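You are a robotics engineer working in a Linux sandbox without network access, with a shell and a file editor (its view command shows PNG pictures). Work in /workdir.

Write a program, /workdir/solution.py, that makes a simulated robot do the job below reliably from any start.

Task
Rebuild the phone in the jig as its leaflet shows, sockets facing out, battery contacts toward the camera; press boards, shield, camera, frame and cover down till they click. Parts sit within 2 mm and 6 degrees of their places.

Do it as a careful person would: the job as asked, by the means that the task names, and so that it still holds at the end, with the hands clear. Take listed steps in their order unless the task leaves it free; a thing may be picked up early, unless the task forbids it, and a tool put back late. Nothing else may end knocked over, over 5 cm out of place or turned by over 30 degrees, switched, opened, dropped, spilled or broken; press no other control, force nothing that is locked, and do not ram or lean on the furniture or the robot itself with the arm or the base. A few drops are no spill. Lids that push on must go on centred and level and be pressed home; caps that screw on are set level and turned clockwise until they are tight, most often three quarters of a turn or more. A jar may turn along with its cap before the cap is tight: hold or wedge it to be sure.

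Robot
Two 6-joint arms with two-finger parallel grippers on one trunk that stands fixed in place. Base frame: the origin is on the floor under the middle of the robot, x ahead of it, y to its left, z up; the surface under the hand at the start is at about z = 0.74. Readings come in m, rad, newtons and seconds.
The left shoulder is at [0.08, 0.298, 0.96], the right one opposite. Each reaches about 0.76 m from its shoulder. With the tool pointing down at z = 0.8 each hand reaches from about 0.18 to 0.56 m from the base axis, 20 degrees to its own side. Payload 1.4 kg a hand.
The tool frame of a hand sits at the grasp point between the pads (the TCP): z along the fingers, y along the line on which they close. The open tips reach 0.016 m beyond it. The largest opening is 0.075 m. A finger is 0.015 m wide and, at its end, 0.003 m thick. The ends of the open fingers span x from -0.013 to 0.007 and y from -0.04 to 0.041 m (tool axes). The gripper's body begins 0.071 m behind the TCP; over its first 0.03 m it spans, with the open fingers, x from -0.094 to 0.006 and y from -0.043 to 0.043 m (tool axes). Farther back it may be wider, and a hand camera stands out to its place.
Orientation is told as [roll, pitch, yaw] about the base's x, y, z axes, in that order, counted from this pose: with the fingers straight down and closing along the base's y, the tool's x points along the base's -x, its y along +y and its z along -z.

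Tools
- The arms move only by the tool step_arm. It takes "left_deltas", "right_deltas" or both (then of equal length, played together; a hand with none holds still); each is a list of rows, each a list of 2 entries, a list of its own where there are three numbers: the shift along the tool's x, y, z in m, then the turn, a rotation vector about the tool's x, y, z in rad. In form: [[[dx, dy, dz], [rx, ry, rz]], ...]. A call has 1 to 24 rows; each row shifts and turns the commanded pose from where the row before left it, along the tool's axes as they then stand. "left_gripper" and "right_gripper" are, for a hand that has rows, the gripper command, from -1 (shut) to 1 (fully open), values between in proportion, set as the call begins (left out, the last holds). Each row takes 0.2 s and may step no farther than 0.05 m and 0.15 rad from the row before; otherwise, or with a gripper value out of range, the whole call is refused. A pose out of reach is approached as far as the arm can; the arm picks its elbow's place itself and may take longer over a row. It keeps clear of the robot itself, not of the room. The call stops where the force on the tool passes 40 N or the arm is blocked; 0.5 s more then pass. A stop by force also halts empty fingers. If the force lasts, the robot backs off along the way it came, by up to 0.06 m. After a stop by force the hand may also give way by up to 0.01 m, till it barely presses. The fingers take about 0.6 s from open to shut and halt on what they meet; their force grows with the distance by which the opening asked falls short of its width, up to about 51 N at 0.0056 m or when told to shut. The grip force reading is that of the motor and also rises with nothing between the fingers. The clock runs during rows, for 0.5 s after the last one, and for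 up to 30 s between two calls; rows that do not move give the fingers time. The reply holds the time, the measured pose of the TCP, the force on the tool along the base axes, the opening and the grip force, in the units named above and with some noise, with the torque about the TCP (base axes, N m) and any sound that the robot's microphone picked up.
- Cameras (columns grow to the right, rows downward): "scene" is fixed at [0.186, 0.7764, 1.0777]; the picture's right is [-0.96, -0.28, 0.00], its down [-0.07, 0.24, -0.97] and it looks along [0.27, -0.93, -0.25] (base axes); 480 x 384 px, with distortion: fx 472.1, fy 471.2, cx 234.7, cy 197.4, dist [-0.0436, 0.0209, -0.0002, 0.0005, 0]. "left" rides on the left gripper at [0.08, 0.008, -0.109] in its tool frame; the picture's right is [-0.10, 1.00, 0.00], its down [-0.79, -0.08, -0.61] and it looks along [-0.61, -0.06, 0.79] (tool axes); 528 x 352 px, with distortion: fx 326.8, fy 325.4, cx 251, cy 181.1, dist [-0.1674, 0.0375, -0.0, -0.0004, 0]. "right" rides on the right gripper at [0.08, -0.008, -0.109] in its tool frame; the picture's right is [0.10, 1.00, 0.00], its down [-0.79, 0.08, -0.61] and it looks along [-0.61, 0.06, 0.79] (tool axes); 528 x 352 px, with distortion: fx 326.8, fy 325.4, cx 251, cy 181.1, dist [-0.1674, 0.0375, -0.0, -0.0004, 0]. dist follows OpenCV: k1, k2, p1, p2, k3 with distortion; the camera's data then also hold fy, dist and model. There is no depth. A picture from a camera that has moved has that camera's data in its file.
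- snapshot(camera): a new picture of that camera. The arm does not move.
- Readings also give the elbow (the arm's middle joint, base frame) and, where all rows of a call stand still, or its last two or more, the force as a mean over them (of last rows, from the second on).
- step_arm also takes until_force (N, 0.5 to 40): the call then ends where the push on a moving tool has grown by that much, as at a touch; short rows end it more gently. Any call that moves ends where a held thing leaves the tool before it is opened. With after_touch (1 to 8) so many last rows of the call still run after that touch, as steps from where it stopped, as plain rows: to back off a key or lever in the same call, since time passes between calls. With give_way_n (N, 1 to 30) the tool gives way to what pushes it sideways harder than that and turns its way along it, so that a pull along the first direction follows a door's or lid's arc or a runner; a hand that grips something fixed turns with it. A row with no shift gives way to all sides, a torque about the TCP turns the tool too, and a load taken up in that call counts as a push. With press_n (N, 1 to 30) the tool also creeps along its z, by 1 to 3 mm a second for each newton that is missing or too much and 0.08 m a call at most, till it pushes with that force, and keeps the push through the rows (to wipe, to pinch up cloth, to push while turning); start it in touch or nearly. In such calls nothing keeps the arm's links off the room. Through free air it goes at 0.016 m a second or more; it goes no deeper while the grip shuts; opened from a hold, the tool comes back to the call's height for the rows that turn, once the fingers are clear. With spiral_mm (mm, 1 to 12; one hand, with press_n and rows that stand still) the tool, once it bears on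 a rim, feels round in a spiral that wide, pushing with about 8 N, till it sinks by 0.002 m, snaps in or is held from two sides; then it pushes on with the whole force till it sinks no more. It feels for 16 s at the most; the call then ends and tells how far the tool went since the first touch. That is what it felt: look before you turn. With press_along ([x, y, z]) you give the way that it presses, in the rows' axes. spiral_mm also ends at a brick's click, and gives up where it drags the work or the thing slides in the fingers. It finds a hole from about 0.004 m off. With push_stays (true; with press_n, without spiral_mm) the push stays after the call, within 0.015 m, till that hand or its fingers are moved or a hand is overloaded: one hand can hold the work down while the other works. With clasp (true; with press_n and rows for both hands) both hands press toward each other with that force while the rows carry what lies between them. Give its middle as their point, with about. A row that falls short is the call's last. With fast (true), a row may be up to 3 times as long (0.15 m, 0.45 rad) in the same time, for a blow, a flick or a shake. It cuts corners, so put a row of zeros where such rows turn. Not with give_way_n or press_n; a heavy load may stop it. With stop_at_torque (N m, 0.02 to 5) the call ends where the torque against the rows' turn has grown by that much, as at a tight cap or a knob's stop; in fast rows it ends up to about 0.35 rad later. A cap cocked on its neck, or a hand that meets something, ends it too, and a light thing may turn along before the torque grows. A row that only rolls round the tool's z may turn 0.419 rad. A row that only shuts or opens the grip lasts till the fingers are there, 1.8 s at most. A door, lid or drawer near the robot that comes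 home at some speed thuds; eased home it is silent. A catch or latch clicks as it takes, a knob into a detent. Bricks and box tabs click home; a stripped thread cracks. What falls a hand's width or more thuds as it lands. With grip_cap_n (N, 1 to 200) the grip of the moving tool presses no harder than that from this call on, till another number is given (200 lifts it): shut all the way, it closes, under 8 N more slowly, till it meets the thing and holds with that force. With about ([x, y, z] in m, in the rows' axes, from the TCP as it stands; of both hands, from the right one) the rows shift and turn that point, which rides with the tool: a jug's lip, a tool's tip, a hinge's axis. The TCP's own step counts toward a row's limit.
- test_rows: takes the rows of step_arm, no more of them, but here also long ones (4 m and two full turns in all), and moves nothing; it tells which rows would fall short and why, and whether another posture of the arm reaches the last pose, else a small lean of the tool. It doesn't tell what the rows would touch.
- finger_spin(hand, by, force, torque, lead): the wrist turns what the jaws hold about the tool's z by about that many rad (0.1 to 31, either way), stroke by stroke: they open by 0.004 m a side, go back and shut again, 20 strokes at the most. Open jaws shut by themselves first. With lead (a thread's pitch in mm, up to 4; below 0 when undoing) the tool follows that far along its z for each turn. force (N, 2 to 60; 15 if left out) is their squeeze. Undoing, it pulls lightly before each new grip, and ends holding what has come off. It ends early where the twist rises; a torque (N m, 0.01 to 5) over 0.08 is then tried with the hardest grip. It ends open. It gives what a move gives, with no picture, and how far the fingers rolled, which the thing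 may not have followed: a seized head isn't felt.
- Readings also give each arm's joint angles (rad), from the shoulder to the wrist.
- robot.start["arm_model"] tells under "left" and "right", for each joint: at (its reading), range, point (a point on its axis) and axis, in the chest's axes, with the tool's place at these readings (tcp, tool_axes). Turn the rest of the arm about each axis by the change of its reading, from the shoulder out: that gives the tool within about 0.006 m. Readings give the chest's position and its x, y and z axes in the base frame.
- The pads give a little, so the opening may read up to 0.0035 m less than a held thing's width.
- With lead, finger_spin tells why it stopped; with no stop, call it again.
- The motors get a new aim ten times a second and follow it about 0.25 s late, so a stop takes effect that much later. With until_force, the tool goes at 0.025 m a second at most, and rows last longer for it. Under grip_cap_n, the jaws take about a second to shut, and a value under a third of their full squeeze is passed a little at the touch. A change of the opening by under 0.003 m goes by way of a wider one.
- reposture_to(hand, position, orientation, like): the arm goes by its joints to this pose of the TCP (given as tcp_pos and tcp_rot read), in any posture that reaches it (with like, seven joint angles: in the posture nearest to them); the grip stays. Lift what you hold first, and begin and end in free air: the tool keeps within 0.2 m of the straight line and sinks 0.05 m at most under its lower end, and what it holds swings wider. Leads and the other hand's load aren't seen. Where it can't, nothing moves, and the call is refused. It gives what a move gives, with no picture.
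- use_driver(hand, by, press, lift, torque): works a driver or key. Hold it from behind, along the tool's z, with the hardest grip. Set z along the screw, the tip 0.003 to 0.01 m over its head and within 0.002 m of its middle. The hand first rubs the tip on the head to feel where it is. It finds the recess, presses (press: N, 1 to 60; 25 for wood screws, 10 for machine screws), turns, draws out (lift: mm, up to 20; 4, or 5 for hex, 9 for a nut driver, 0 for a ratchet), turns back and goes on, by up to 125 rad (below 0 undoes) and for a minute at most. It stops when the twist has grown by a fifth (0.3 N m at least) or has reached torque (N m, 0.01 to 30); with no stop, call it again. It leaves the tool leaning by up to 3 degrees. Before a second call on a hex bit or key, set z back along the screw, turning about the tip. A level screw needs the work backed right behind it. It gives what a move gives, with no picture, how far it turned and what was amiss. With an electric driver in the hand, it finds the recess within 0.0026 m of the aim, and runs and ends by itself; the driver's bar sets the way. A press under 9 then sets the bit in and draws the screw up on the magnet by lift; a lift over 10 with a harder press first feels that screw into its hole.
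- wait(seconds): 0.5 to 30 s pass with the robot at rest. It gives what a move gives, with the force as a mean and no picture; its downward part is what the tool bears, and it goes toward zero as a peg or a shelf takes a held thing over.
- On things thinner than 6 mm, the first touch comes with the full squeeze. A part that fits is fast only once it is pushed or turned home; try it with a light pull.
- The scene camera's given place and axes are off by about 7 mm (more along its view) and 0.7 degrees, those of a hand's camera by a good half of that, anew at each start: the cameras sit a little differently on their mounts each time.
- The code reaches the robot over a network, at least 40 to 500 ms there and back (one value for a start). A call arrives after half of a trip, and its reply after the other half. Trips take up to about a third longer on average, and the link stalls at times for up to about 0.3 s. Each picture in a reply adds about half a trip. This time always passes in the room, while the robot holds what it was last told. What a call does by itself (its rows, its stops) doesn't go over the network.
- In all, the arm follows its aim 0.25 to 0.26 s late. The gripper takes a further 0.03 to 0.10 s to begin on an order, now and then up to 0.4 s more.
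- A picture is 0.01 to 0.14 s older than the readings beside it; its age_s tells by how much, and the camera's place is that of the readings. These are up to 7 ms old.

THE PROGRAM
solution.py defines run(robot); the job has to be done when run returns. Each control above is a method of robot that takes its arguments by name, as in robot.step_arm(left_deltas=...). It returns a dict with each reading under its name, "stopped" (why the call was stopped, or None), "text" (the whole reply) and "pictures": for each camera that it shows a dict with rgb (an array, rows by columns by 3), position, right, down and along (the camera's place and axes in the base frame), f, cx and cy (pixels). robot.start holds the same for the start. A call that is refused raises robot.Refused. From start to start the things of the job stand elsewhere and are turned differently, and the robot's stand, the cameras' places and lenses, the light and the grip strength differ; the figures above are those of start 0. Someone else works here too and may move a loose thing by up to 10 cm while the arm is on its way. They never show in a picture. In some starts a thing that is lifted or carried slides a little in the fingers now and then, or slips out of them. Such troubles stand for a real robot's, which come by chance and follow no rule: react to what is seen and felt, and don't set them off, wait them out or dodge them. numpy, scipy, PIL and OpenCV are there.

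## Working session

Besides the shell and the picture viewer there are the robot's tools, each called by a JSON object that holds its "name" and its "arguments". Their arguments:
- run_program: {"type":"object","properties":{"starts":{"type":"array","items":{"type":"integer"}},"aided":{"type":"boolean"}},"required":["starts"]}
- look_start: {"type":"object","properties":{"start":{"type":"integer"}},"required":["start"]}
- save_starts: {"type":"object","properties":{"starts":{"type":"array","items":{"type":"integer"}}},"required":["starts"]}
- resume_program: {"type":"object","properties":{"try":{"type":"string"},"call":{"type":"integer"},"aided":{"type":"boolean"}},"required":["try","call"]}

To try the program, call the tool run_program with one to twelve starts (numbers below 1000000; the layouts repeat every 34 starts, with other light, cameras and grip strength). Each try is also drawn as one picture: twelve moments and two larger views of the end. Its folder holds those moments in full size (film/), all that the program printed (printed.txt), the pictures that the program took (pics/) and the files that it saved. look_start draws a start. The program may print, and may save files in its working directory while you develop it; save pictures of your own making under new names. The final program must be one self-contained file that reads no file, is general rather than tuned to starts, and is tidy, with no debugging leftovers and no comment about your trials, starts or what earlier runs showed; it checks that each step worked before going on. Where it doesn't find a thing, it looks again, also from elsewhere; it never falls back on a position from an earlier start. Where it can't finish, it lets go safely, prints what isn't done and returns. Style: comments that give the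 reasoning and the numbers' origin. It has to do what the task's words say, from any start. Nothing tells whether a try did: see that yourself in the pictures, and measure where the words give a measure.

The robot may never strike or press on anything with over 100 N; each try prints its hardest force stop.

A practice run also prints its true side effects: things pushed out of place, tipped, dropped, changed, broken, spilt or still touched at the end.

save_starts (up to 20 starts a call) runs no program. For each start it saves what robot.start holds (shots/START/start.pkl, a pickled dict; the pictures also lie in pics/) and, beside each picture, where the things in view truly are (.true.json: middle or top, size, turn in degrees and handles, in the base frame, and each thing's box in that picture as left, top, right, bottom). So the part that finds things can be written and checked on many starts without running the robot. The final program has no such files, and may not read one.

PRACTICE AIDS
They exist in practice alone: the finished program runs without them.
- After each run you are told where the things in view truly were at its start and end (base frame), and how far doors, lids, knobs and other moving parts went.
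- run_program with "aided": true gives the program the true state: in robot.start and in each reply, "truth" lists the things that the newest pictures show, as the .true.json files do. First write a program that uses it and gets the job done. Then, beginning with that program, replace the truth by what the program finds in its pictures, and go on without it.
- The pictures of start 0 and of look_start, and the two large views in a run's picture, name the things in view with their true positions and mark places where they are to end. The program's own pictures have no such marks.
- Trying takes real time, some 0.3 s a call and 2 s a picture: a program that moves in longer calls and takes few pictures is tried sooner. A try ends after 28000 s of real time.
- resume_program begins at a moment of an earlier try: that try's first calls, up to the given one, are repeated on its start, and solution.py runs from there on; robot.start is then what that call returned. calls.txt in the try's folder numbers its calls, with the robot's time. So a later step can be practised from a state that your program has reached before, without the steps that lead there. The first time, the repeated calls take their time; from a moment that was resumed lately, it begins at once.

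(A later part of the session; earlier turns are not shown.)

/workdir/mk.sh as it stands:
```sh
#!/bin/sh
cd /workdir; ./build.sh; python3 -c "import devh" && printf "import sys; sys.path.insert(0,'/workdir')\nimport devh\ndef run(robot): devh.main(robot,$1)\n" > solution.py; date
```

```bash
cd /workdir; cat src/f_job.py | sed -n 420,650p
```

```text
        inward = -35 if arm.side == "left" else 35
        surely = self.clicked(part) or part.sprung
        for distance, heading in ((150, 0), (150, inward), (200, inward / 2), (200, -inward / 2)):
            if len(views) < 2 and self.bench.overlook(arm, point, distance + part.half[1], heading):
                view = self.bench.look(arm, self.jig)
                if view.support(self.jig.base, self.chassis) > 0.42 and (surely or view.support(part) + view.gain(part) > 0.3):
                    views.append(view)
        if self.clicked(part) and not self.popped:
            return True
        if not surely and (not views or np.mean([view.gain(part) for view in views]) < 0.025):
            return False

        # With one side on the rim a part's top is off by only 2 or 3 px, so each way of lying is tried by itself.
        seat = inverse(self.chassis.pose) @ self.seat(part)
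        rocks = part.round      # the buzzer does, about its middle, by 0.115 rad, till its edge meets the floor
        merit, at, at_spread = self.bench.weigh(part, views, seat, spread((0.5, 0.5, 0.15), (1, 1, 2)))
        fits = [(merit + 3, at, at_spread)]       # the best of eight wrong guesses gains up to 3 by chance
        if not rocks or np.linalg.norm(self.offset(part)[:3, 3]) > 1:
            fits.append(self.bench.weigh(part, views, inverse(self.chassis.pose) @ part.pose, spread(0.3, 1)))
        for angle in np.radians(range(0, 360, 45)):
            way = np.array([np.cos(angle), np.sin(angle), 0])
            slope = 0.115 if rocks else part.rim / (2 * np.hypot(*(way[:2] * part.half)))
            guess = seat @ pose((way + [0, 0, part.rim / 2]) * (not rocks), turn(slope * np.cross(way, [0, 0, 1])))
            fits.append(self.bench.weigh(part, views, guess, spread((0.4, 0.4, 0.2), 0.7) if rocks else spread((0.7, 0.7, 0.2), (2, 2, 5))))
        _, at, part.spread = max(fits, key=lambda fit: fit[0])
        part.pose = self.chassis.pose @ at
        return True

    def check(self, arm, part):
        if not self.inspect(arm, part):
            self.jig.give_up(part)
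            raise Trouble(f"the {part.name} is not in its place")

    def review(self, part):
        """Measures a part anew that is built in. If it has been shifted, it is missing again."""
        if part in self.bench.built:
            self.bench.single_out(part)
            self.check(self.grasp.arm, part)
            if self.done(part):
                self.accept(part)

    def within(self, part, shift, height):
        """The task allows 2 mm and 6 degrees; a quarter of that is left for the error of measuring."""
        miss = DEGREES * to_twist(self.offset(part))
        lean = min(4, np.degrees(1.2 / part.half.max()) + 0.5) * height
        turned = abs(miss[5])
        if part.round:      # the buzzer is levelled afterwards
            lean, turned = 9 * height, 0
        return np.hypot(*miss[:2]) < shift + part.lid and miss[2] < height and np.hypot(*miss[3:5]) < lean and turned < 4.5 * height

    def touch(self, part, aside=(0, 0)):
        """Sets the shut fingertips on a part in the phone, rather those of the arm that is there already. Gives the arm."""
        at = self.chassis.pose @ self.bench.built[part] if part in self.bench.built else part.pose
        point = apply(at, part.press or (*aside, part.height))
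        options = itertools.product(range(20, 51, 5), self.bench.arms)
        for tilt, arm in sorted(options, key=lambda option: option[0] + 16 * (option[1] is not self.grasp.arm)):
            hand = pose(axes=tool_axes(90 + yaw_of(self.chassis.pose), tilt))
            hand[:3, 3] = point - hand[:3, :3] @ TIP
            if arm.linkage.reaches(pose([15, 0, 0]) @ arm.tool_for(hand, self.jig)):
                break
        else:
            raise Trouble(f"the {part.name} is out of reach")
        self.bench.take_turn(arm)
        self.bench.acquaint(arm, self.jig)
        arm.travel(arm.tool_for(raised(hand, 45), self.jig), 0)
        self.look_in(arm)
        arm.shift(arm.tool_for(raised(hand, 13), self.jig))
        for height, window in ((6, 1.5), (2.5, 1), (0.6, 1)):
            arm.creep(arm.tool_for(raised(hand, height), self.jig), pose(point), (window, window, window, 3, 3, 3))
            if height > 1:
                self.look_in(arm)
        return arm

    def nudge(self, part):
        """Rubs a part toward its seat with the fingertips, and presses it down; a loose one on its higher side."""
        away = self.offset(part)
        arm = self.touch(part, 0.45 * part.half * away[2, :2] / max(np.linalg.norm(away[2, :2]), 0.05))
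        way = -(away[:2, 3] - part.height * away[:2, 2])
        way /= max(np.linalg.norm(way), 0.5)
        # From 8 N on, a push on the shield levers the logic board out of its catches. Only the lids take more.
        steps = [(0, 2.5), (1.5, 2.5), (2.5, 3), (3, 3.5), (0, 4.5)] + [(0, 6)] * bool(part.press) + [(0, 9), (0, 12)] * part.lid
        for sideways, force in steps:
            if not self.clicked(part):
                self.push(arm, sideways * way, force)
        arm.lift()
        self.check(arm, part)
        # A click between two calls is not heard. Unlatched, a part would stand 1.1 mm high.
        if part.press and not self.clicked(part) and self.within(part, 1.2, 0.7):
            print(f"The {part.name} is down, and must have clicked before.")
            part.clicked, self.popped = True, self.popped + part.sprung

    def refasten(self):
        """After a pop, measures the parts with catches. One that has sprung up is to be put in anew.

        If all seem to be in their places, or a lid hides them, those that can be reached are pressed till as many have clicked again.
        """
        tops = {part: part.seat[2, 3] + part.height for part in self.bench.parts if part in self.bench.built or part.site is self.jig}
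        lids = [top for part, top in tops.items() if part.lid]
        fastened = [part for part, top in tops.items() if part.press and part in self.bench.built and top >= max(lids, default=0)]
        for part in fastened:
            if self.popped and not lids:
                self.bench.single_out(part)
                self.inspect(self.grasp.arm, part)
                if not self.within(part, 1.5, 0.8):
                    return self.unfasten(part)
                self.bench.build_in(part)
        for part in fastened:
            if self.popped:
                print(f"Something has popped; pressing the {part.name} again.")
                arm = self.touch(part)
                for force in (2.5, 4, 5.5):
                    self.clicked(part)
                    if self.popped:
                        self.push(arm, (0, 0), force)
                arm.lift()
                self.clicked(part)

    def unfasten(self, part):
        print(f"The {part.name} has popped out.")
        part.clicked, part.sprung, self.popped = False, True, self.popped - 1

    def recover(self, part):
        """Gets the hands clear after a step has failed. A part that has left the fingers counts as lost."""
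        for arm in self.bench.arms:
            if arm.held and not self.holds():
                part.pose, part.carried, arm.held = arm.camera(self.jig)[0] @ part.pose, False, None
            if arm.held and self.clicked(part):
                self.let_go(part, self.jig)
            elif arm.tool[2, 3] < CRUISE - 20:
                if not arm.held and self.grasp and self.holds():
                    arm.loosen()
                arm.lift()

    def done(self, part):
        """A part clicks only in its place, so a click counts for more than a measurement, unless a pop has followed."""
        if part.press:
            return self.clicked(part) and (not self.popped or self.within(part, 3, 2.5))
        return self.within(part, 1.5, 1)

    def accept(self, part):
        if part.name == "frame":
            self.chassis.pose = levelled(part.pose) @ inverse(part.seat)
        miss = DEGREES * to_twist(self.offset(part))
        angle = np.linalg.norm(miss[3:5] if part.round else miss[3:])
        measure = f"lies {np.linalg.norm(miss[:3]):.1f} mm and {angle:.1f} degrees off its place"
        print(f"The {part.name} {'has clicked in' if part.clicked else measure}.")
        self.bench.build_in(part)

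    def install(self, part):
        """Works on a part till it is seen in its place, and has clicked if it is to."""
        nudges, failed = 0, False
        if part.round:
            self.tampings = 2
        for _ in range(24):
            try:
                if failed:
                    failed = False
                    self.recover(part)
                elif part in self.bench.built:
                    return self.refasten()
                elif part.carried:
                    nudges = 0
                    self.insert(part)
                elif part is not self.missing()[0]:
                    return
                elif part.site is None:
                    if not (self.bench.search(part) or self.bench.search(part)):
                        break
                elif part.site is not self.jig:
                    self.fetch(part)
                elif self.done(part):
                    self.accept(part)
                    if part.name == "camera":       # the fingers open to within 1 mm of the buzzer
                        self.review(self.buzzer)
                elif part.clicked:
                    self.unfasten(part)
                elif self.within(part, 3, 3.5) and nudges <= bool(part.press):
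                    # One with catches gets a second try, since taking it out would lift the phone if it were fast after all.
                    nudges += 1
                    if part.lid:
                        self.refasten()
                    self.nudge(part)
                else:
                    self.fetch(part)
            except Trouble as trouble:
                print(trouble)
                failed = True
        raise Trouble(f"the {part.name} does not get into its place")

    def missing(self):
        return [part for part in self.bench.parts if part not in self.bench.built]

    def rebuild(self):
        """Always takes up the first part that is missing, as one may also pop or be knocked out again."""
        for _ in range(2 * len(self.bench.parts)):
            if self.missing():
                self.install(self.missing()[0])

    def withdraw(self):
        """Lays down what is still held, and takes both hands away. A move that is stopped is tried again."""
        for arm, _ in itertools.product(self.bench.arms, range(3)):
            try:
                if arm.held and self.holds():
                    self.lay_aside(arm.held)
                self.bench.park(arm)
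            except Trouble as trouble:
                print(trouble)


def run(robot):
    job = Job(robot)
    try:
        job.bench.survey()
        job.rebuild()
    except Trouble as trouble:
        print(trouble)
    job.withdraw()
    if job.missing():
        print("Not in the phone: " + ", ".join(part.name for part in job.missing()))
    elif job.popped:
        print("A part has popped and has not clicked in again.")
    else:
        print("The phone is rebuilt.")
```

```bash
cd /workdir; cat src/d_arm.py; cat devh.py
```

```text
# ---------------------------------------------------------------------------------------------
# Moving. "Tool" is the TCP as it is read, "hand" is where the fingers truly are.

TABLE = 740.0
CRUISE = 825.0          # height of the TCP between places: 45 mm under the tips is left above the finished phone
UP = np.array([0, 0, 1.0])
DOWN = np.diag([-1.0, 1.0, -1.0])
# Between the tips' corners on the camera's side, the lowest ones when tilted. They touch 1.4 mm beyond their visible end.
TIP = np.array([6.5, 0.0, 17.4])


class Trouble(Exception):
    """A step did not work; it may work from a new look."""


def tool_axes(heading, tilt):
    """Fingers that close level and lean from straight down toward that heading (degrees)."""
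    return turn([0, 0, np.radians(heading)]) @ turn([0, -np.radians(tilt), 0]) @ DOWN


def line(start, end, step=40.0):
    """Poses from start to end, within the 50 mm and 0.15 rad that a row may take."""
    twist = twist_between(start, end)
    count = int(max(1, np.ceil(np.linalg.norm(twist[:3]) / step), np.ceil(np.linalg.norm(twist[3:]) / 0.13)))
    return [moved(start, twist * (i + 1) / count) for i in range(count)]


class Linkage:
    """An arm's joints, as robot.start tells them."""

    def __init__(self, start, side):
        model = start["arm_model"][side]
        chest = pose(1000 * np.array(start["chest position"]), np.array(start["chest axes"]).T)
        self.used = [i for i, (low, high) in enumerate(model["range"]) if high > low]
        self.rest, self.range = np.array(model["at"])[self.used], np.array(model["range"])[self.used]
        self.range[2, 0] = 0.3      # the arm is straight at about 0.25 rad; below that the elbow would bend the other way
        self.points = apply(chest, 1000 * np.array(model["point"])[self.used])
        axes = np.array(model["axis"])[self.used] @ chest[:3, :3].T
        self.axes = axes / np.linalg.norm(axes, axis=1, keepdims=True)
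        self.tool = chest @ pose(1000 * np.array(model["tcp"]), Rotation.from_matrix(np.array(model["tool_axes"]).T).as_matrix())

    def forward(self, joints):
        """The tool's pose, and its twist for each joint's turn."""
        chain, points, axes = np.eye(4), [], []
        for point, axis, angle in zip(self.points, self.axes, joints - self.rest):
            points.append(apply(chain, point))
            axes.append(chain[:3, :3] @ axis)
            rotation = turn(axis * angle)
            chain = chain @ pose(point - rotation @ point, rotation)
        tool = chain @ self.tool
        return tool, np.vstack([np.cross(axes, tool[:3, 3] - np.array(points)).T, np.transpose(axes)])

    def solve(self, tool, joints=None):
        """The joints that come nearest to that pose, and by how much they miss it (mm, with 200 mm to a rad)."""
        joints, weights = self.rest if joints is None else joints, np.repeat([1, 200], 3)
        for _ in range(40):
            reached, jacobian = self.forward(joints)
            miss, jacobian = weights * twist_between(reached, tool), weights[:, None] * jacobian
            if np.linalg.norm(miss) < 0.05:
                break
            # Damped by the miss itself, so that a pose out of reach does no harm.
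            step = np.linalg.solve(jacobian.T @ jacobian + (10 + miss @ miss) * np.eye(6), jacobian.T @ miss)
            joints = np.clip(joints + step, *self.range.T)
        return joints, np.linalg.norm(miss)

    def reaches(self, tool):
        """With room for the command to lead the tool. With its elbow bent by under 0.6 rad the arm does not keep still."""
        joints, miss = self.solve(tool)
        return miss < 0.3 and joints[2] > 0.6 and (np.abs(joints[:, None] - self.range) > 0.06).all()


class ReadingError:
    """The twist about the TCP that takes the camera from where it is read to where it is.

    It is a Gaussian process over the pictures so far. Its parts: offsets of the joints (the stated
    2 to 6 degrees), the camera's mount, a sag that changes smoothly with posture, a drift from
    picture to picture, the links' bending while the hand pushes (0.4 mm a newton), and the error in
    the first fix of the site that is looked at.
    """

    JOINTS, MOUNT, SITE = 0.028, spread(4, 0.4), spread((12, 12, 0.3), (0.05, 0.05, 2))
    SAG, NEAR_SAG, DRIFT, BENDING = spread(2.5, 0.4), spread(0.5, 0.1), spread(0.4, 0.06), spread(0.8, 0.2)

    def __init__(self, linkage, mount):
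        self.linkage, self.mount = linkage, mount
        self.samples, self.errors, self.noises = [], [], []
        self.inverse_kernel, self.kernel = np.zeros((0, 0)), np.zeros((0, 0))

    def sample(self, joints, site, age, pushing):
        tool, jacobian = self.linkage.forward(joints)
        pivot = pose(-tool[:3, 3])
        return dict(joints=joints, time=len(self.samples) - 1 + age, fix=site.fix, pushing=pushing,
                    arm=np.hstack([self.JOINTS * jacobian, adjoint(pivot @ tool @ self.mount) @ np.sqrt(self.MOUNT)]),
                    site=adjoint(pivot @ site.base.pose) @ np.sqrt(self.SITE))

    def covariance(self, a, b):
        apart = np.sum((a["joints"] - b["joints"]) ** 2)
        return (a["arm"] @ b["arm"].T + (a["fix"] is b["fix"]) * a["site"] @ b["site"].T
                + self.SAG * np.exp(-apart / (2 * 0.7 ** 2)) + self.NEAR_SAG * np.exp(-apart / (2 * 0.15 ** 2))
                + self.DRIFT * 0.5 ** abs(a["time"] - b["time"])
                + self.BENDING * a["pushing"] * b["pushing"] * 0.8 ** abs(a["time"] - b["time"]))

    def with_samples(self, sample):
        return np.hstack([np.zeros((6, 0))] + [self.covariance(sample, other) for other in self.samples])

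    def learn(self, joints, site, error, noise, pushing=False):
        sample = self.sample(joints, site, 1, pushing)
        cross = self.with_samples(sample)
        self.kernel = np.block([[self.kernel, cross.T], [cross, self.covariance(sample, sample) + noise]])
        self.inverse_kernel = np.linalg.inv(self.kernel)
        self.samples.append(sample)
        self.errors.extend(error)

    def predict(self, joints, site, age=0, pushing=False):
        """The error and its spread; age counts the pictures since the last one."""
        sample = self.sample(joints, site, age, pushing)
        cross = self.with_samples(sample)
        gain = cross @ self.inverse_kernel
        return gain @ np.array(self.errors), self.covariance(sample, sample) - gain @ cross.T


class Arm:
    STIFFNESS = 1000 * np.array([80, 80, 80, 12, 10, 10])       # N mm a rad, from the force read at known leads
    PLAY = 0.0055       # rad by which the first joint's motor turns before the arm follows; no weight takes that up

    def __init__(self, robot, side, sounds):
        self.robot, self.side, self.sounds = robot, side, sounds
        self.linkage = Linkage(robot.start, side)
        self.slack, self.swing = 0.0, self.linkage.rest[0]
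        self.read(robot.start)
        self.command, self.held, self.eased = self.tool, None, False
        self.pushing, self.load = False, np.zeros(3)        # whether the tips may be in touch, and the push asked of them
        picture = Picture(robot.start["pictures"][side])
        self.mount = inverse(self.tool) @ picture.pose
        self.error = ReadingError(self.linkage, self.mount)

        # The fingers' place before the camera is found from their own edges, as that of a carried thing.
        self.fingers = Thing("fingers", fingers_shape(self.gap))
        self.fingers.pose, self.fingers.carried = inverse(self.mount) @ pose([0, 0, -2]), True
        self.fingers.spread = spread((4, 3, 5), 0.4)
        view = best_view(picture, picture.pose, self.tool[:3, 3], spread(0, 0), [self.fingers], good=0.7)
        self.fingers.pose, self.fingers.spread = view.pose_of(self.fingers), view.spread_of(self.fingers)

    def read(self, reply):
        side = self.side
        axes = Rotation.from_euler("xyz", reply[side + "_tcp_rot"]).as_matrix() @ DOWN
        tool = pose(1000 * np.array(reply[side + "_tcp_pos"]), axes)
        # The joints' own readings are rounded to 0.5 mm at the tips; the tool's is finer.
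        self.joints = self.linkage.solve(tool, np.array(reply[side + "_joint angles"])[self.linkage.used])[0]
        self.slack = np.clip(self.slack + self.swing - self.joints[0], -self.PLAY / 2, self.PLAY / 2)
        self.swing = self.joints[0]
        self.reading, self.tool = tool, moved(tool, self.slack * self.linkage.forward(self.joints)[1][:, 0])
        self.gap, self.force = 1000 * reply[side + "_finger_gap"], np.array(reply[side + "_force"])
        for heard in re.findall("heard: (.*)", reply.get("text", "")):
            self.sounds.extend(re.findall("[a-z]+", heard))

    def picture(self):
        """A picture is up to 0.14 s older than its readings, so it is taken anew if the arm was not at rest."""
        for _ in range(3):
            picture = Picture(self.robot.snapshot(camera=self.side)["pictures"][self.side])
            if np.linalg.norm((inverse(self.reading) @ picture.pose @ inverse(self.mount))[:3, 3]) < 1.3:
                break
            self.move([self.command] * 2)
        # Shut on nothing, the pads give way by about 1 mm each while the gap reads 0.
        self.fingers.reshape(fingers_shape(self.gap if self.gap > 0.2 else -2))
        return picture

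    def camera(self, site, age=0):
        """Where the camera truly is, and the spread of that about the TCP."""
        error, error_spread = self.error.predict(self.joints, site, age, self.pushing)
        return moved(self.tool, error) @ self.mount, error_spread

    def hand(self, site):
        return self.camera(site)[0] @ self.fingers.pose

    def tool_for(self, hand, site):
        """The reading at which the hand will truly have that pose."""
        true_tool = tool = hand @ inverse(self.mount @ self.fingers.pose)
        joints = None
        for _ in range(3):
            joints = self.linkage.solve(tool, joints)[0]
            tool = moved(true_tool, -self.error.predict(joints, site)[0])
        return tool

    def command_turned(self, change):
        joints = self.linkage.solve(self.command, self.joints)[0]
        return self.linkage.forward(joints + change)[0] @ inverse(self.linkage.forward(joints)[0]) @ self.command

    def move(self, poses, gap=None, **options):
        """Commands those poses in turn. After a stop the command is the reading."""
        if gap is not None:
            options[self.side + "_gripper"] = float(np.clip(gap / 37.5 - 1, -1, 1))
        if gap is not None and self.eased:
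            options["grip_cap_n"], self.eased = 200, False
        for first in range(0, len(poses), 24):
            rows, before = [], self.command
            for target in poses[first:first + 24]:
                twist, self.command = to_twist(inverse(self.command) @ target), target
                rows.append([(twist[:3] / 1000).tolist(), twist[3:].tolist()])
            try:
                reply = self.robot.step_arm(**{self.side + "_deltas": rows}, **options)
            except self.robot.Refused as refusal:
                self.command = before
                raise Trouble(refusal) from None
            self.read(reply)
            if reply["stopped"]:
                self.command, self.pushing, self.load = self.tool, False, np.zeros(3)
                raise Trouble(reply["stopped"])

    def grip(self, gap):
        self.move([self.command] * 2, gap)

    def loosen(self):
        """Opens just enough: by under 3 mm the jaws would go by way of a wider opening, for which there is no room."""
        self.grip(self.gap + (3.5 if self.gap < 30 else 7))

    def ease(self, force):
        """Squeezes with no more than that (N) till the fingers are moved."""
        self.move([self.command], grip_cap_n=force)
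        self.eased = True

    def travel(self, tool, gap=None):
        """Straight up to the cruising height, then by the joints to a place at or above it."""
        start = raised(self.command, max(0, CRUISE - self.command[2, 3]))
        tool = raised(tool, max(0, CRUISE - tool[2, 3]))
        first, last = self.linkage.solve(start, self.joints)[0], self.linkage.solve(tool)[0]
        poses = line(self.command, start, 15)
        count = int(np.ceil(np.abs(last - first).max() / 0.085))
        for share in np.linspace(0, 1, count + 1)[1:]:
            between = self.linkage.forward(first + share * (last - first))[0]
            poses += line(poses[-1], raised(between, max(0, CRUISE - between[2, 3])), 45)
        self.move(poses + poses[-1:] * 2, gap)      # a stretched arm takes about 0.4 s longer to come to rest

    def shift(self, tool, step=8):
        """Moves the command by what the reading lacks of that pose, so that the sag stays allowed for."""
        self.move(line(self.command, moved(self.command, twist_between(self.tool, tool)), step))

    def step(self, miss, frame, window):
        """Adds most of a missing twist (mm and degrees, in that frame) to the command.

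        The joints stick and then jump by 1 to 3 mm at the tips, so they are turned as little as will
        do. The window tells how much each entry of the twist matters.
        """
        slopes = adjoint(inverse(frame) @ pose(self.tool[:3, 3])) @ self.linkage.forward(self.joints)[1]
        slopes *= (DEGREES / window)[:, None]
        change = np.linalg.solve(slopes.T @ slopes + np.diag(0.03 * (slopes ** 2).sum(0)), slopes.T @ (miss / window))
        self.move(line(self.command, self.command_turned(0.8 * change), 5))

    def creep(self, tool, frame, window):
        """Steps toward a reading till it is missed by less than the window, or till something is heard."""
        heard = len(self.sounds)
        for _ in range(10):
            miss = DEGREES * to_twist(inverse(frame) @ tool @ inverse(self.tool) @ frame)
            if (np.abs(miss) < window).all() or len(self.sounds) > heard:
                return
            self.step(miss, frame, np.array(window))

    def bear(self, force):
        """Has the fingertips push with that much more force (N) than before the first call.

        Merely lowering the command would bend the soft wrist and let the tips slide off. So each
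        joint's command leads by its share of the torque, divided by its stiffness.
        """
        tool, jacobian = self.linkage.forward(self.joints)
        change, self.load, self.pushing = force - self.load, np.array(force, float), True
        torque = jacobian.T @ np.r_[change, np.cross(tool[:3, :3] @ TIP, change)]
        target = self.command_turned(torque / self.STIFFNESS)
        self.move(line(self.command, target, 6) + [target])

    def relax(self):
        """Takes back the push that was asked. The force that is read is no guide for that, being mostly friction."""
        if self.load.any():
            self.bear(np.zeros(3))
        self.pushing = False

    def lift(self):
        """Rises from among the parts.

        The shoulder sticks for some 0.03 rad, in which the other joints would swing the tips by 15 mm.
        So it alone turns, till the tips are above the parts.
        """
        self.relax()
        clear = self.tool[2, 3] + 7
        for change in (0.03, 0.015, 0.015, 0.015):
            if self.tool[2, 3] < clear:
                self.move([self.command_turned([0, -change, 0, 0, 0, 0])])
        self.move(line(self.command, raised(self.command, 20), 10))
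"""development harness"""
import sys,time,pickle,os,traceback; sys.path.insert(0,'/workdir')
os.environ['OMP_NUM_THREADS']='1'
import numpy as np, cv2
import prog as S
from prog import *
np.set_printoptions(precision=2,suppress=True,linewidth=200)
MAXTIME=2700; MAXFAIL=6; MAXSEARCH=2
SKIP=('stopped in','stops so far','t:','left_','right_','chest','left joints','right joints')
NAMES={'logic board':'teal logic board','shield':'silver shield cover','camera':'square camera module','buzzer':'round gold buzzer motor','earphone socket':'blue earphone socket','speaker':'black ringer speaker','port board':'green port board','frame':'white middle frame','battery':'slim black battery','cover':'red back cover'}
def tr(R,part):
    t=R.truth.get(NAMES[part.name]); c=R.truth.get('stripped grey chassis')
    if t and c:
        d=1000*(np.array(t['centre'])-c['centre']); print(f"   TRUTH[{t['n']}]",part.name,'xy',np.round([-d[1]-part.seat[0,3],d[0]-part.seat[1,3]],1),'yaw',t['yaw']-c['yaw'],'tilt',t['tilt'],t['foot_top_z'],'chassis',c['centre'],c['yaw'])
class Rob:
    def __init__(s,robot,start=None,n=0): s.robot=robot; s.start=start or robot.start; s.Refused=robot.Refused; s.n=n; s.truth={}; s.t=0; s.t0=time.time()
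    def __getstate__(s): return {}
    def __getattr__(s,name):
        if name.startswith('__'): raise AttributeError(name)
        def f(**kw):
            if time.time()-s.t0>MAXTIME: raise RuntimeError('out of real time')
            r=getattr(s.robot,name)(**kw); s.n+=1; s.t=r.get('t',s.t)
            for t in r.get('truth',[]) or []: s.truth[t['name']]=dict(t,n=s.n)
            if name=='snapshot':
                if 'heard' in r.get('text',''): print(f'   [{s.n}] snapshot',re.findall('heard.*',r['text']))
            else:
                ex=[l[:110] for l in r['text'].split('\n') if l.strip() and not l.startswith(SKIP)]
                if ex or r.get('stopped'): print(f'   [{s.n}] t={s.t}',r.get("stopped") or '',ex)
            return r
        return f
def gam(im,g=0.65): return (255*(np.clip(im,0,255)/255)**g).astype(np.uint8)[...,::-1].copy()
def zoom(view,centre=None,half=(70,50),scale=4,mode='pd'):
    P=view.picture
    if centre is None:
        f=[at for t,at in view.placed if t.name=='fingers'][0]; centre=apply(f,TIP+[0,0,3])
    elif isinstance(centre,str): centre=[at for t,at in view.placed if t.name.startswith(centre)][0][:3,3]
    c=P.project(np.array(centre,float)); hx,hy=half
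    X,Y=np.meshgrid(np.arange(hx,-hx,-1/scale),np.arange(hy,-hy,-1/scale)); uv=np.stack([X,Y],-1)+c
    im=gam(P.sample(uv)); out=[]
    if 'p' in mode: out.append(im.copy())
    if 'd' in mode:
        E=Edges(P,view.placed,len(view.traced),3); d=im.copy()
        w,pl=agreement(E.place,E.worth,np.zeros(len(E.place)),1.0) if len(E.place) else ([],[])
        for u,ww,wt in zip(E.uv,w,E.weight):
            a=(np.array(half)-(u-c))*scale
            cv2.circle(d,tuple((a*16).astype(int)),18,(0,255,0) if ww>0.2*wt else (0,0,255),-1,cv2.LINE_AA,4)
        out.append(d)
    if 'r' in mode: out.append(gam(cv2.GaussianBlur(cast(uv/P.f,view.placed)[1][...,:3].astype(np.float32),(0,0),0.5*scale)))
    return np.hstack(out)
def tw(T): return (to_twist(T)*DEGREES).round(1)
def instrument(R):
    os.makedirs('z',exist_ok=True)
    look0=S.Bench.look; sight0=S.Bench.sight; cr0=S.Arm.creep
    def look(self,arm,site,*a,**k):
        cam,sp=arm.camera(site,1); t0=time.process_time(); v=look0(self,arm,site,*a,**k); t0=time.process_time()-t0
        d=twist_between(cam@inverse(arm.mount),v.camera@inverse(arm.mount))*DEGREES
        lag=np.linalg.norm((inverse(arm.reading)@v.picture.pose@inverse(arm.mount))[:3,3])
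        print(f' look[{R.n}] {arm.side[0]} {t0:.1f}s lag{lag:.1f} q{v.support(*[t for t in v.traced if not t.carried]):.2f} d',d.round(1),' '.join(f'{t.name[:3]}{v.support(t):.2f}' for t,n in zip(v.traced,v.sought) if n>3))
        w=copy.copy(v); w.picture=copy.copy(v.picture); w.picture.rgb=v.picture.rgb.astype(np.uint8)
        pickle.dump(w,open(f'z/{R.n:03d}.pkl','wb'))
        return v
    def sight(self,arm,site,*a,**k):
        ok=sight0(self,arm,site,*a,**k); print(f' sight[{R.n}]',arm.side,site.base.name,ok,(site.base.pose[:3,3].round(),round(float(yaw_of(site.base.pose)),1)) if ok else ''); return ok
    def creep(self,tool,frame,*a,**k):
        tr=[]; mv=self.move
        m=lambda: -to_twist(inverse(frame)@tool@inverse(self.tool)@frame)
        tr.append(m())
        def move(*aa,**kk): mv(*aa,**kk); tr.append(m())
        self.move=move
        try: cr0(self,tool,frame,*a,**k)
        finally: del self.move
        print(f'  creep[{R.n}]',' '.join('(%.1f %.1f %.1f)'%tuple(x[:3]) for x in tr),'rot',(57.3*m()[3:]).round(1))
    lift0=S.Arm.lift; relax0=S.Arm.relax
    def traced(f,tag):
        def g(self):
            tr=[]; had='move' in self.__dict__; mv=self.move; t0=apply(self.tool,TIP); F0=self.force[2]
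            def move(*aa,**kk): mv(*aa,**kk); tr.append('(%.1f %.1f %.1f|%.1f)'%(*(apply(self.tool,TIP)-t0),self.force[2]))
            self.move=move
            try: f(self)
            finally:
                if had: self.move=mv
                else: del self.move
            if tr: print(f'  {tag}[{R.n}] F{F0}',' '.join(tr))
        return g
    S.Arm.lift=traced(lift0,'lift'); S.Arm.relax=traced(relax0,'relax')
    S.Arm.creep=creep; S.Bench.look=look; S.Bench.sight=sight
    steer0=Job.steer
    def steer(J,arm,p,goal,*a,**k):
        tr=[]; mv=arm.move
        m=lambda: '(%.1f %.1f %.1f|%.1f %.1f %.1f)'%(*(-J.miss(p,np.eye(4))[:3]),*(arm.force@J.chassis.pose[:3,:3]))
        tr.append(m())
        def move(*aa,**kk): mv(*aa,**kk); tr.append(m())
        arm.move=move
        try: steer0(J,arm,p,goal,*a,**k)
        finally:
            del arm.move
            print(f'  steer[{R.n}]',' '.join(tr))
    Job.steer=steer
    weigh0=Bench.weigh
    def weigh(b,p,*a):
        r=weigh0(b,p,*a); print('  weigh %.1f'%r[0],tw(inverse(p.seat)@r[1])); return r
    Bench.weigh=weigh
    def wrap(name,after=None,before=None,cls=Job):
        f=getattr(cls,name)
        def g(self,*a,**k):
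            if before: before(self,*a,**k)
            r=f(self,*a,**k)
            if after: after(self,*a,**k)
            return r
        setattr(cls,name,g)
    def st(tag):
        def f(J,arm,*a):
            p=arm.held
            ex=f'{np.round(a[0],1)} {a[1]}' if tag=='.push' else ''
            if p: print(f'{tag}[{R.n}]',ex,'edge',(-J.miss(p,np.eye(4))).round(1),'F',arm.force,'tips',J.tips_on(p).round(1),round(arm.gap,1))
            elif tag=='.push': print(f'.push[{R.n}]',ex,arm.force)
        return f
    wrap('look_in',st('.look')); wrap('push',st('.push')); wrap('hover',st('hover')); wrap('rub_in',st('rubbed')); wrap('hook_on',st('hooked'))
    wrap('pick',lambda J,g: print(f'picked[{R.n}] tip',(J.tips_on(g.part)-[*g.tip[:2],0]).round(1),'rot',tw(inverse(g.part.pose)@g.arm.fingers.pose@inverse(g.hand))[3:],round(g.arm.gap,1)),
         lambda J,g: print(f'pick[{R.n}]',g.part.name,g.arm.side,g.heading,round(180-lean_of(g.hand))))
    wrap('inspect',lambda J,arm,p: (print(f'INSPECT[{R.n}]',p.name,tw(J.offset(p)),'sd',(np.sqrt(np.diag(p.spread))*DEGREES).round(1),J.clicked(p),J.popped),tr(R,p),tr(R,J.buzzer) if p.name!='buzzer' and J.buzzer in J.bench.built else 0))
    wrap('tamp',lambda J,arm,p,u: print(f'TAMPED[{R.n}]'),lambda J,arm,p,u: (print(f'TAMP[{R.n}]'),tr(R,u)))
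    wrap('insert',None,lambda J,p: checkpoint(R,J,f'{R.n}'))
    wrap('install',None,lambda J,p: (print('=====',p.name),checkpoint(R,J,f'{R.n}')))
    fails=[0]
    def cnt(J,p):
        fails[0]+=1
        if fails[0]>MAXFAIL: raise RuntimeError('too many recoveries')
    wrap('recover',None,cnt)
    wrap('recover',None,lambda J,p: (print(f'RECOVER[{R.n}]',J.grasp and J.grasp.arm.gap),tr(R,p)))
    gain0=View.gain
    def gain(v,t):
        g=gain0(v,t); print(f' gain {t.name[:4]} {g:.2f}'); return g
    View.gain=gain
    wrap('nudge',None,lambda J,p: print(f'NUDGE[{R.n}]'))
    wrap('touch',None,lambda J,p,*a: print(f'TOUCH[{R.n}]',p.name))
    wrap('set_down',None,lambda J,*a: print(f'SETDOWN[{R.n}]'))
    def cnt2(b,p):
        cnt2.n=getattr(cnt2,'n',0)+1
        if cnt2.n>MAXSEARCH: raise RuntimeError('too many searches')
    wrap('search',None,cnt2,Bench)
    wrap('search',lambda b,p,*a: (print(f'FOUND[{R.n}]',tw(p.pose)),tr(R,p)),lambda b,p,*a: print(f'SEARCH[{R.n}]'),Bench)
def loadview(f):
    v=pickle.load(open(f,'rb')); v.picture.rgb=v.picture.rgb.astype(np.float32); return v
def checkpoint(R,obj,tag):
    pickle.dump((R.n,R.start,obj),open(f'ck_{tag}.pkl','wb')); print(f'.ck {tag} t={R.t} real={time.time()-R.t0:.0f}')
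def restore(robot,f):
    n,start,J=pickle.load(open(f,'rb')); R=Rob(robot,start,n)
    for a in J.bench.arms: a.robot=R; a.linkage.range[2,0]=0.3; a.__dict__.setdefault('eased',False); a.__dict__.setdefault('reading',a.tool); a.__dict__.setdefault('pushing',False)
    J.__dict__.setdefault('unseen',0)
    Q={q.name:q for q in make_parts()}
    for p in J.bench.parts:
        q=Q[p.name]
        p.__dict__.setdefault('alike',q.alike); p.__dict__.setdefault('mistaken',[]); p.__dict__.setdefault('former',None); p.__dict__.setdefault('misses',0); p.__dict__.setdefault('sprung',False); p.lid,p.press=q.lid,q.press; p.seat,p.rim,p.round,p.tips=q.seat,q.rim,q.round,q.tips
    return R,J
def main(robot,ck=None,which=range(10)):
    if ck: R,J=restore(robot,ck); instrument(R)
    else: R=Rob(robot); instrument(R); J=Job(R)
    Job.missing=lambda J: [J.bench.parts[i] for i in which if J.bench.parts[i] not in J.bench.built]
    try:
        if not ck: J.bench.survey()
        for _ in range(20):
            m=[J.bench.parts[i] for i in which if J.bench.parts[i] not in J.bench.built]
            if m: J.install(m[0])
        if len(which)==10: J.withdraw()
    except Exception: traceback.print_exc(file=sys.stdout)
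    print('POPPED',J.popped,'missing',[p.name for p in J.missing()])
    print(f'END calls {R.n} real {time.time()-R.t0:.0f}'); print('\n'*3000)
```

```bash
cd /workdir; ./mk.sh ""; cat src/e_bench.py
```

```text
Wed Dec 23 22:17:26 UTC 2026
# ---------------------------------------------------------------------------------------------
# The bench: what stands where.

REACH = (250, 775, -525, 525)       # the stretch of the table in which the arms can work


class Part(Thing):
    """A part of the phone, and how it is handled.

    home:   where it lies on its board
    seat:   where it belongs, on the chassis
    hold:   x and y of the middle of what the fingers take it by
    widths: its width there along x and along y; None where the fingers have no room
    tips:   the least and the most height of the fingertips over its underside
    rim:    the height, over its seat, of the wall that it goes into or over
    press:  where it is pressed till it clicks; None if it only lies in its pocket
    """

    def __init__(self, name, solids, home, seat, widths, tips, rim, hold=(0, 0), press=None):
        super().__init__(name, solids)
        self.home, self.seat, self.widths, self.tips = home, pose(seat), widths, tips
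        self.rim, self.hold, self.press = rim, hold, press
        self.half = np.abs(self.corners[:, :2]).max(0)
        # A lid is hooked over the phone's far end and then shut, so it is steered by its far edge; the others by their middle.
        self.lid = bool(self.half[1] > 50)
        self.lead = pose([0, self.half[1] * self.lid, 0])
        self.round = name == "buzzer"
        self.alike = {"buzzer": 1, "camera": 90, "shield": 180, "speaker": 180}.get(name, 360)     # degrees after which it looks the same
        self.site, self.clicked = None, False
        self.sprung = False     # whether it is thought to have popped; that lifts it by only about 1 mm
        self.misses = 0         # how many times running the jaws have shut on nothing where it was seen
        self.mistaken = []      # places where something else was taken for it
        self.former = None      # its pose in the hand before it was last seen to slide

    def entry(self, height, beyond=0.0):
        """Its pose on the way in, from its seat. A lid may lie beyond that, and has its near end up by 0.1 rad."""
        return pose([0, beyond * self.lid, height]) @ self.lead @ pose(axes=turn([-0.1 * self.lid, 0, 0])) @ inverse(self.lead)


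class Site:
    """The jig or a board, standing level on the mat, with the things that go with it."""

    def __init__(self, base, foot, layout):
        self.base, self.foot, self.layout = base, foot, layout
        self.parts = list(layout)
        self.fix = None

    @property
    def things(self):
        return [self.base] + self.parts

    def receive(self, part):
        part.site, part.carried = self, False
        self.parts.append(part)

    def give_up(self, part):
        part.site = None
        self.parts.remove(part)


def make_parts():
    """In the leaflet's order. Where that is free, the buzzer comes first, as its fingers would brush the camera."""
    return [
        Part("logic board", logic_shape(), pose((-46, 39.5, 14.15)), (0.05, 8.8, 4.95), (15.8, 13.9), (0.4, 1.8), 0.3, (13, 14.85), (9.5, 14.85, 3.1)),
        Part("shield", shield_shape(), pose((34, 56, 12)), (-11, 23.6, 5.45), (20.3, 16.3), (-0.7, 0.7), 1.9, press=(0, 0, 2.65)),
        Part("buzzer", buzzer_shape(), pose((40, -14, 13.9)), (17.15, 46.7, 3.6), (10.7, 10.7), (0.3, 1.9), 1.3),
        Part("camera", camera_shape(), pose((-8, -14, 13.95)), (0.05, 46.1, 3.2), (11.8, 11.8), (1.7, 3.3), 1.7, press=(0, 0, 7.1)),
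        Part("earphone socket", earphone_shape(), pose((-56, -14, 14)), (-17.55, 46.45, 3.1), (8.8, 13.8), (1.3, 3), 1.8),
        Part("port board", port_shape(), pose((-42, -60, 14.05)), (-10.45, -47.95, 3.5), (8.6, 12), (1, 2.5), 1.5, (0.5, 0), (0.5, 0, 3.95)),
        Part("speaker", speaker_shape(), pose((22, -60, 13.9)), (14.05, -48, 3.2), (16.8, 12.1), (1.3, 3), 1.9),
        Part("frame", frame_shape(), pose((-46, 27, 11.25)), (0.1, -0.1, 2.2), (59.1, None), (-1.2, 2), 2.6, (0, -28), (0, 14, 7.7)),
        Part("battery", battery_shape(), pose((0, -76, 13.85), yaw=90), (-4.4, -15.7, 3.5), (39.4, 45.6), (2.3, 3.9), 6.4),
        Part("cover", cover_shape(), pose((46, 25, 11.8)), (0.1, -0.1, 6.25), (58.8, None), (0.6, 2.6), 3.6, (0, -28), (0, 0, 4.85)),
    ]


class Bench:
    AT_REST = spread((0.7, 0.7, 0.05), (0.1, 0.1, 1.5))     # a part on its post, or the chassis in the jig
    WANDER = spread((0.15, 0.15, 0.01), (0.02, 0.02, 0.2))  # added for each picture, as their errors are alike
    NUDGED = spread((4, 4, 0.5), (1, 1, 8))
    SLID = spread((0.2, 1, 2.5), (8, 0.5, 0.5))     # x is the line on which the fingers close
    WANDER_IN_HAND = spread(0.08, 0.05)

    def __init__(self, robot):
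        self.sounds = []
        self.arms = [Arm(robot, side, self.sounds) for side in ("left", "right")]
        self.built = {}         # the parts in the phone, with their poses on the chassis
        self.parts = make_parts()
        self.chassis = Thing("chassis", chassis_shape())
        self.jig = Site(Thing("jig", jig_shape()), TABLE + 24, {self.chassis: np.eye(4)})
        self.boards = [Site(Thing("white board", white_board_shape()), TABLE, {part: part.home for part in self.parts[:7]}),
                       Site(Thing("grey board", grey_board_shape()), TABLE, {part: part.home for part in self.parts[7:]})]
        self.sites = [self.jig] + self.boards
        for site in self.sites:
            for thing in site.parts:
                thing.site = site

    def build_in(self, part):
        """A part that has clicked sits within 0.3 mm of its seat, which is closer than it can be measured."""
        self.jig.give_up(part)
        offset = to_twist(inverse(self.chassis.pose @ part.seat) @ part.pose)
        self.built[part] = part.seat @ from_twist(offset * (0 if part.clicked else 0.7))
        self.rebuild()

    def single_out(self, part):
        part.pose = self.chassis.pose @ self.built.pop(part)
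        self.jig.receive(part)
        self.rebuild()

    def rebuild(self):
        """What is in the phone moves with the chassis, so it is seen as one thing with it."""
        self.chassis.reshape(chassis_shape() + [solid.placed(at) for part, at in self.built.items() for solid in part.solids])

    def park(self, arm):
        side = 1 if arm.side == "left" else -1
        tool = pose([230, 340 * side, 1000], tool_axes(0, 0))
        if np.linalg.norm(arm.tool[:3, 3] - tool[:3, 3]) > 60:
            arm.travel(tool)

    def take_turn(self, arm):
        for other in self.arms:
            if other is not arm:
                self.park(other)

    def overlook(self, arm, point, distance=270, heading=0, least_tilt=0):
        """Takes the camera to where it has that point in the part of its picture that the fingers leave free."""
        self.take_turn(arm)
        ray = np.array([0, -0.25, 1]) / np.hypot(0.25, 1)
        for tilt in range(least_tilt, 46, 5):
            tool = pose(axes=tool_axes(heading, tilt))
            camera = tool @ arm.mount
            sight = camera[:3, :3] @ ray
            tool[:3, 3] = point - camera[:3, 3] - sight * max(distance, (point[2] - camera[2, 3] - CRUISE) / sight[2])
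            if arm.linkage.reaches(tool):
                arm.travel(tool, None if arm.held else 75)
                return True
        return False

    def seek(self, arm, site, picture):
        """Looks for a site all over a picture; gives the view that fits, or None."""
        camera = picture.pose
        hiding = [thing for thing in (arm.fingers, arm.held) if thing]
        known = site.fix is not None
        offsets = {thing: inverse(site.base.pose) @ thing.pose if known else site.layout[thing] for thing in site.parts}
        offsets[site.base] = np.eye(4)
        solids = [solid.placed(offsets[thing]) for thing in site.things for solid in thing.solids]

        def matches(limits, yaws, count):
            plan = Plan(picture, camera, [(thing, thing.pose) for thing in hiding], limits, TABLE + 12, 3.5)
            return plan.matches(solids, site.foot, yaws, 175, count=count)

        places = matches(REACH, range(0, 360, 10), 4)
        if known:
            places += matches(span(150, 150, *site.base.pose[:2, 3]), yaw_of(site.base.pose) + np.array([-8, 0, 8]), 1)
        best = None
        for at in places:
            copies = [copy.copy(thing) for thing in site.things]
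            for thing, twin in zip(site.things, copies):
                twin.pose, twin.spread = at @ offsets[thing], self.AT_REST * (thing is not site.base)
            # The match has fixed the direction to the site. Its distance and slant are as poor as the readings.
            ray, camera_spread = at[:3, 3] - camera[:3, 3], spread(4, (2.5, 2.5, 4))
            camera_spread[:3, :3] += 0.04 ** 2 * np.outer(ray, ray)
            view = best_view(picture, camera, at[:3, 3], camera_spread, copies, hiding, restarts=1)
            if best is None or view.merit > best.merit:
                best = view
        # Wrong matches come to a merit of about 0, an emptied board to 50. A first fix is to rest on more than that.
        if best is None or best.merit < (35 if known else 100) or best.support(*best.traced) < (0.5 if known else 0.55):
            return None
        return best

    def sight(self, arm, site, picture):
        """Finds a site anew, and fixes its pose if it had none or has been moved."""
        view = self.seek(arm, site, picture)
        if view is None:
            return False
        seen_from = inverse(view.poses[0]) @ view.camera
        if site.fix is not None:
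            camera, camera_spread = arm.camera(site, 1)
            miss = twist_between(camera @ inverse(arm.mount), site.base.pose @ seen_from @ inverse(arm.mount))
            if miss @ np.linalg.solve(camera_spread + spread(2, 0.5), miss) > 30:
                site.fix = None
        if site.fix is None:
            site.fix, site.base.pose = object(), view.poses[0]
            believed = arm.camera(site, 1)[0] @ inverse(seen_from)
            site.base.pose = pose([*believed[:2, 3], site.foot], yaw=yaw_of(believed))
        for thing, twin, at in zip(site.parts, view.traced[1:], view.poses[1:]):
            thing.pose, thing.spread = site.base.pose @ inverse(view.poses[0]) @ at, self.AT_REST
        true_tool = site.base.pose @ seen_from @ inverse(arm.mount)
        arm.error.learn(arm.joints, site, twist_between(arm.tool, true_tool), spread(1.5, 0.4))
        return True

    def survey(self):
        """Sweeps the mat within reach, each arm its own half, till the jig and both boards are found."""
        left, right = self.arms
        for arm, x, y in [(left, 520, 150), (right, 540, -150), (left, 580, 0), (right, 520, -300), (left, 500, 300),
                          (right, 620, 30), (left, 420, 100), (right, 420, -100), (left, 650, 200), (right, 650, -200)]:
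            if all(site.fix for site in self.sites):
                return
            if self.overlook(arm, np.array([x, y, TABLE]), 360):
                picture = arm.picture()
                for site in self.sites:
                    if site.fix is None:
                        self.sight(arm, site, picture)
        missing = [site.base.name for site in self.sites if site.fix is None]
        if missing:
            raise Trouble("not found: " + ", ".join(missing))

    def acquaint(self, arm, site):
        """An arm that has not seen a site yet is off by too much for the edges alone."""
        if not any(sample["fix"] is site.fix for sample in arm.error.samples):
            self.resight(arm, site)

    def resight(self, arm, site):
        for distance, heading in ((290, 0), (380, 0), (320, 30), (320, -30)):
            if self.overlook(arm, site.base.pose[:3, 3], distance, heading) and self.sight(arm, site, arm.picture()):
                return
        raise Trouble(f"the {site.base.name} is not to be seen")

    @staticmethod
    def slide(arm, at_tips):
        """Carries a spread from the fingertips, with x across them and z upright, to the held part."""
        hand = inverse(arm.held.pose) @ arm.fingers.pose
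        carry = adjoint(pose(apply(hand, TIP), yaw=np.degrees(np.arctan2(hand[1, 1], hand[0, 1]))))
        return carry @ at_tips @ carry.T

    def look(self, arm, site):
        """Takes a picture and brings the camera's pose and those of the things in it up to date."""
        picture = arm.picture()
        carried = [thing for thing in (arm.fingers, arm.held) if thing]
        for thing in site.parts:
            thing.spread = thing.spread + self.WANDER
        for thing in carried:
            thing.spread = thing.spread + self.WANDER_IN_HAND
        camera, camera_spread = arm.camera(site, 1)
        unsure = np.trace(camera_spread[:3, :3]) > 3 ** 2
        view = best_view(picture, camera, arm.tool[:3, 3], 2 * camera_spread, site.things + carried, good=0.55, restarts=5 * unsure)
        held = arm.held
        # An edge behind a held part can feign a slide, so its former pose is heard again in each picture.
        if held and held.former is not None and view.anew(held, held.former, held.spread).merit > view.merit_of(held):
            held.pose, held.former = held.former, None
            view = View(picture, camera, arm.tool[:3, 3], 2 * camera_spread, view.traced, guess=view.unknowns)
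        for index, part in enumerate(view.traced):
            if isinstance(part, Part) and view.sought[index] > 10 and (part.carried or view.support(part) < 0.3):
                wider = part.spread + (self.slide(arm, self.SLID) if part.carried else self.NUDGED)
                second = view.anew(part, part.pose, wider, 2)
                # If the part has not moved, the wider spread alone gains up to about 2 and 0.04 for each point.
                if second.merit > view.merit_of(part) + 2.5 + 0.05 * second.sought[0] and second.support(*second.traced) > 0.4:
                    guess = view.unknowns.copy()
                    part.former, part.spread, guess[1 + index] = part.pose, wider, second.unknowns[1]
                    view = View(picture, camera, arm.tool[:3, 3], 2 * camera_spread, view.traced, guess=guess)
        # A right fit finds 0.35 to 0.8 of the edges, a wrong one up to 0.35. Less will do if it is close to what was expected.
        view.trusted = view.support(*site.things) > (0.3 if np.sum(view.unknowns[0] ** 2) < 6 else 0.42)
        if view.trusted:
            arm.error.learn(arm.joints, site, twist_between(arm.tool, view.camera @ inverse(arm.mount)), 0.5 * view.spread_of(),
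                            arm.pushing)
            carried += site.parts
        for thing in carried:
            if view.support(thing) > 0.3:
                thing.pose, thing.spread = view.pose_of(thing), view.spread_of(thing)
        return view

    def weigh(self, part, views, guess, guess_spread):
        """Fits a part in the phone to several views, from a guess of its pose on the chassis. Gives merit, pose and spread."""
        merit = 0
        for view in views:
            chassis = view.pose_of(self.chassis)
            fit = view.anew(part, chassis @ guess, guess_spread)
            merit, guess, guess_spread = merit + fit.merit, inverse(chassis) @ fit.poses[0], fit.spread_of(*fit.traced) + self.WANDER
        return merit, guess, guess_spread

    def nearest_site(self, point):
        return min(self.sites, key=lambda site: np.linalg.norm(site.base.pose[:2, 3] - point[:2]))

    def spot(self, arm, part, view, target):
        """Seeks a part round a point, lying on whatever is there. Gives its pose, or None."""
        picture, camera, last = view.picture, view.camera, part.pose
        others = [thing for site in self.sites for thing in site.things if thing is not part]
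        placed = [(thing, inverse(camera) @ thing.pose) for thing in others]
        hiding = [(arm.fingers, arm.fingers.pose)] + [(thing, at) for thing, at in placed if isinstance(thing, Part)]
        plan = Plan(picture, camera, hiding, span(105, 105, *target[:2]), TABLE + 6 + part.height, max(0.7, part.half.max() / 16))
        # Metal may look darker than it is, which comes to the same as a brighter ground.
        grounds = MAT_COLOUR, (165, 165, 162), (250, 250, 245), (70, 72, 75)
        guesses = [board.base.pose @ part.home for board in self.boards if part in board.layout]
        for at in (at for ground in grounds for at in plan.matches(part.solids, TABLE + 6, range(0, 360, 15), 70, ground, 5)):
            # It rests on the highest thing that lies behind it in the picture, or else on the mat.
            points = apply(inverse(camera) @ at, part.corners[::3] * [0.6, 0.6, 0] + [*(0.4 * np.array(part.hold)), 0])
            behind = apply(camera, points * (cast(points[:, :2] / points[:, 2:], placed)[0] / points[:, 2])[:, None])
            foot = max(TABLE, np.percentile(behind[:, 2], 85))
            ray = raised(at, part.height)[:3, 3] - camera[:3, 3]
            top = camera[:3, 3] + ray * (foot + part.height - camera[2, 3]) / ray[2]
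            guesses += [pose([*top[:2], foot], yaw=yaw) for yaw in (yaw_of(at), yaw_of(last))]

        fits = []
        for at in guesses:
            # Of the turns that look alike, the one nearest to its last is the likeliest.
            twin = copy.copy(part)
            twin.pose = pose(at[:3, 3], yaw=yaw_of(at) + part.alike * np.round((yaw_of(last) - yaw_of(at)) / part.alike))
            twin.spread = spread((2, 2, 1.5), (4, 4, 8))
            fit = View(picture, camera, at[:3, 3], spread(0, 0), [twin], others + [arm.fingers])
            apart = np.linalg.norm([at[:2, 3] - place[:2, 3] for place in [last] + part.mistaken], axis=1)
            doubt = apart[0] / 30 + 8 * np.sum(apart[1:] < 6)
            if fit.support(twin) > 0.3 and fit.merit > doubt - 4:
                doubt += 60 * (0.05 - np.clip(fit.gain(twin), -0.2, 0.2))
                twin.pose, twin.spread = fit.poses[0], fit.spread_of(twin)
                fits.append((fit.merit - doubt, doubt, twin))

        # Edges that the known things explain as well speak for nothing, so what counts is the whole picture's gain.
        def merit(things):
            return View(picture, camera, target, spread(0, 0), others + things, [arm.fingers]).merit

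        bare = merit([])
        gains = [(merit([twin]) - bare - doubt, twin.pose) for _, doubt, twin in sorted(fits, key=lambda fit: -fit[0])[:8]]
        gain, at = max(gains, key=lambda pair: pair[0], default=(0, None))
        return at if gain > 8 else None      # parts come to 15 or more, odd things on the mat to 7

    def search(self, part):
        """Looks for a part round the place where it was last, from ever farther around. Gives whether it is found."""
        around = [(0, 0, 0), (0, 0, 30), (0, 0, -30), (-80, 0, 0), (0, 100, 0), (0, -100, 0), (80, 0, 0),
                  (-90, 130, 0), (-90, -130, 0), (70, 170, 0), (70, -170, 0), (-180, 0, 0), (0, 0, 15)]
        for x, y, heading in around:
            target = np.r_[part.pose[:2, 3] + [x, y], TABLE + 6]
            site = self.nearest_site(target)
            for arm in sorted(self.arms, key=lambda arm: np.linalg.norm(arm.linkage.points[0] - target)):
                self.acquaint(arm, site)
                if self.overlook(arm, target, 170 + part.half.max(), heading, 0 if x or y else 20):
                    at = self.spot(arm, part, self.look(arm, site), target)
                    if at is not None:
                        part.pose, part.spread = at, spread((1.5, 1.5, 1), (2, 2, 8))
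                        self.nearest_site(part.pose[:3, 3]).receive(part)
                        return True
                    break
        return False
```

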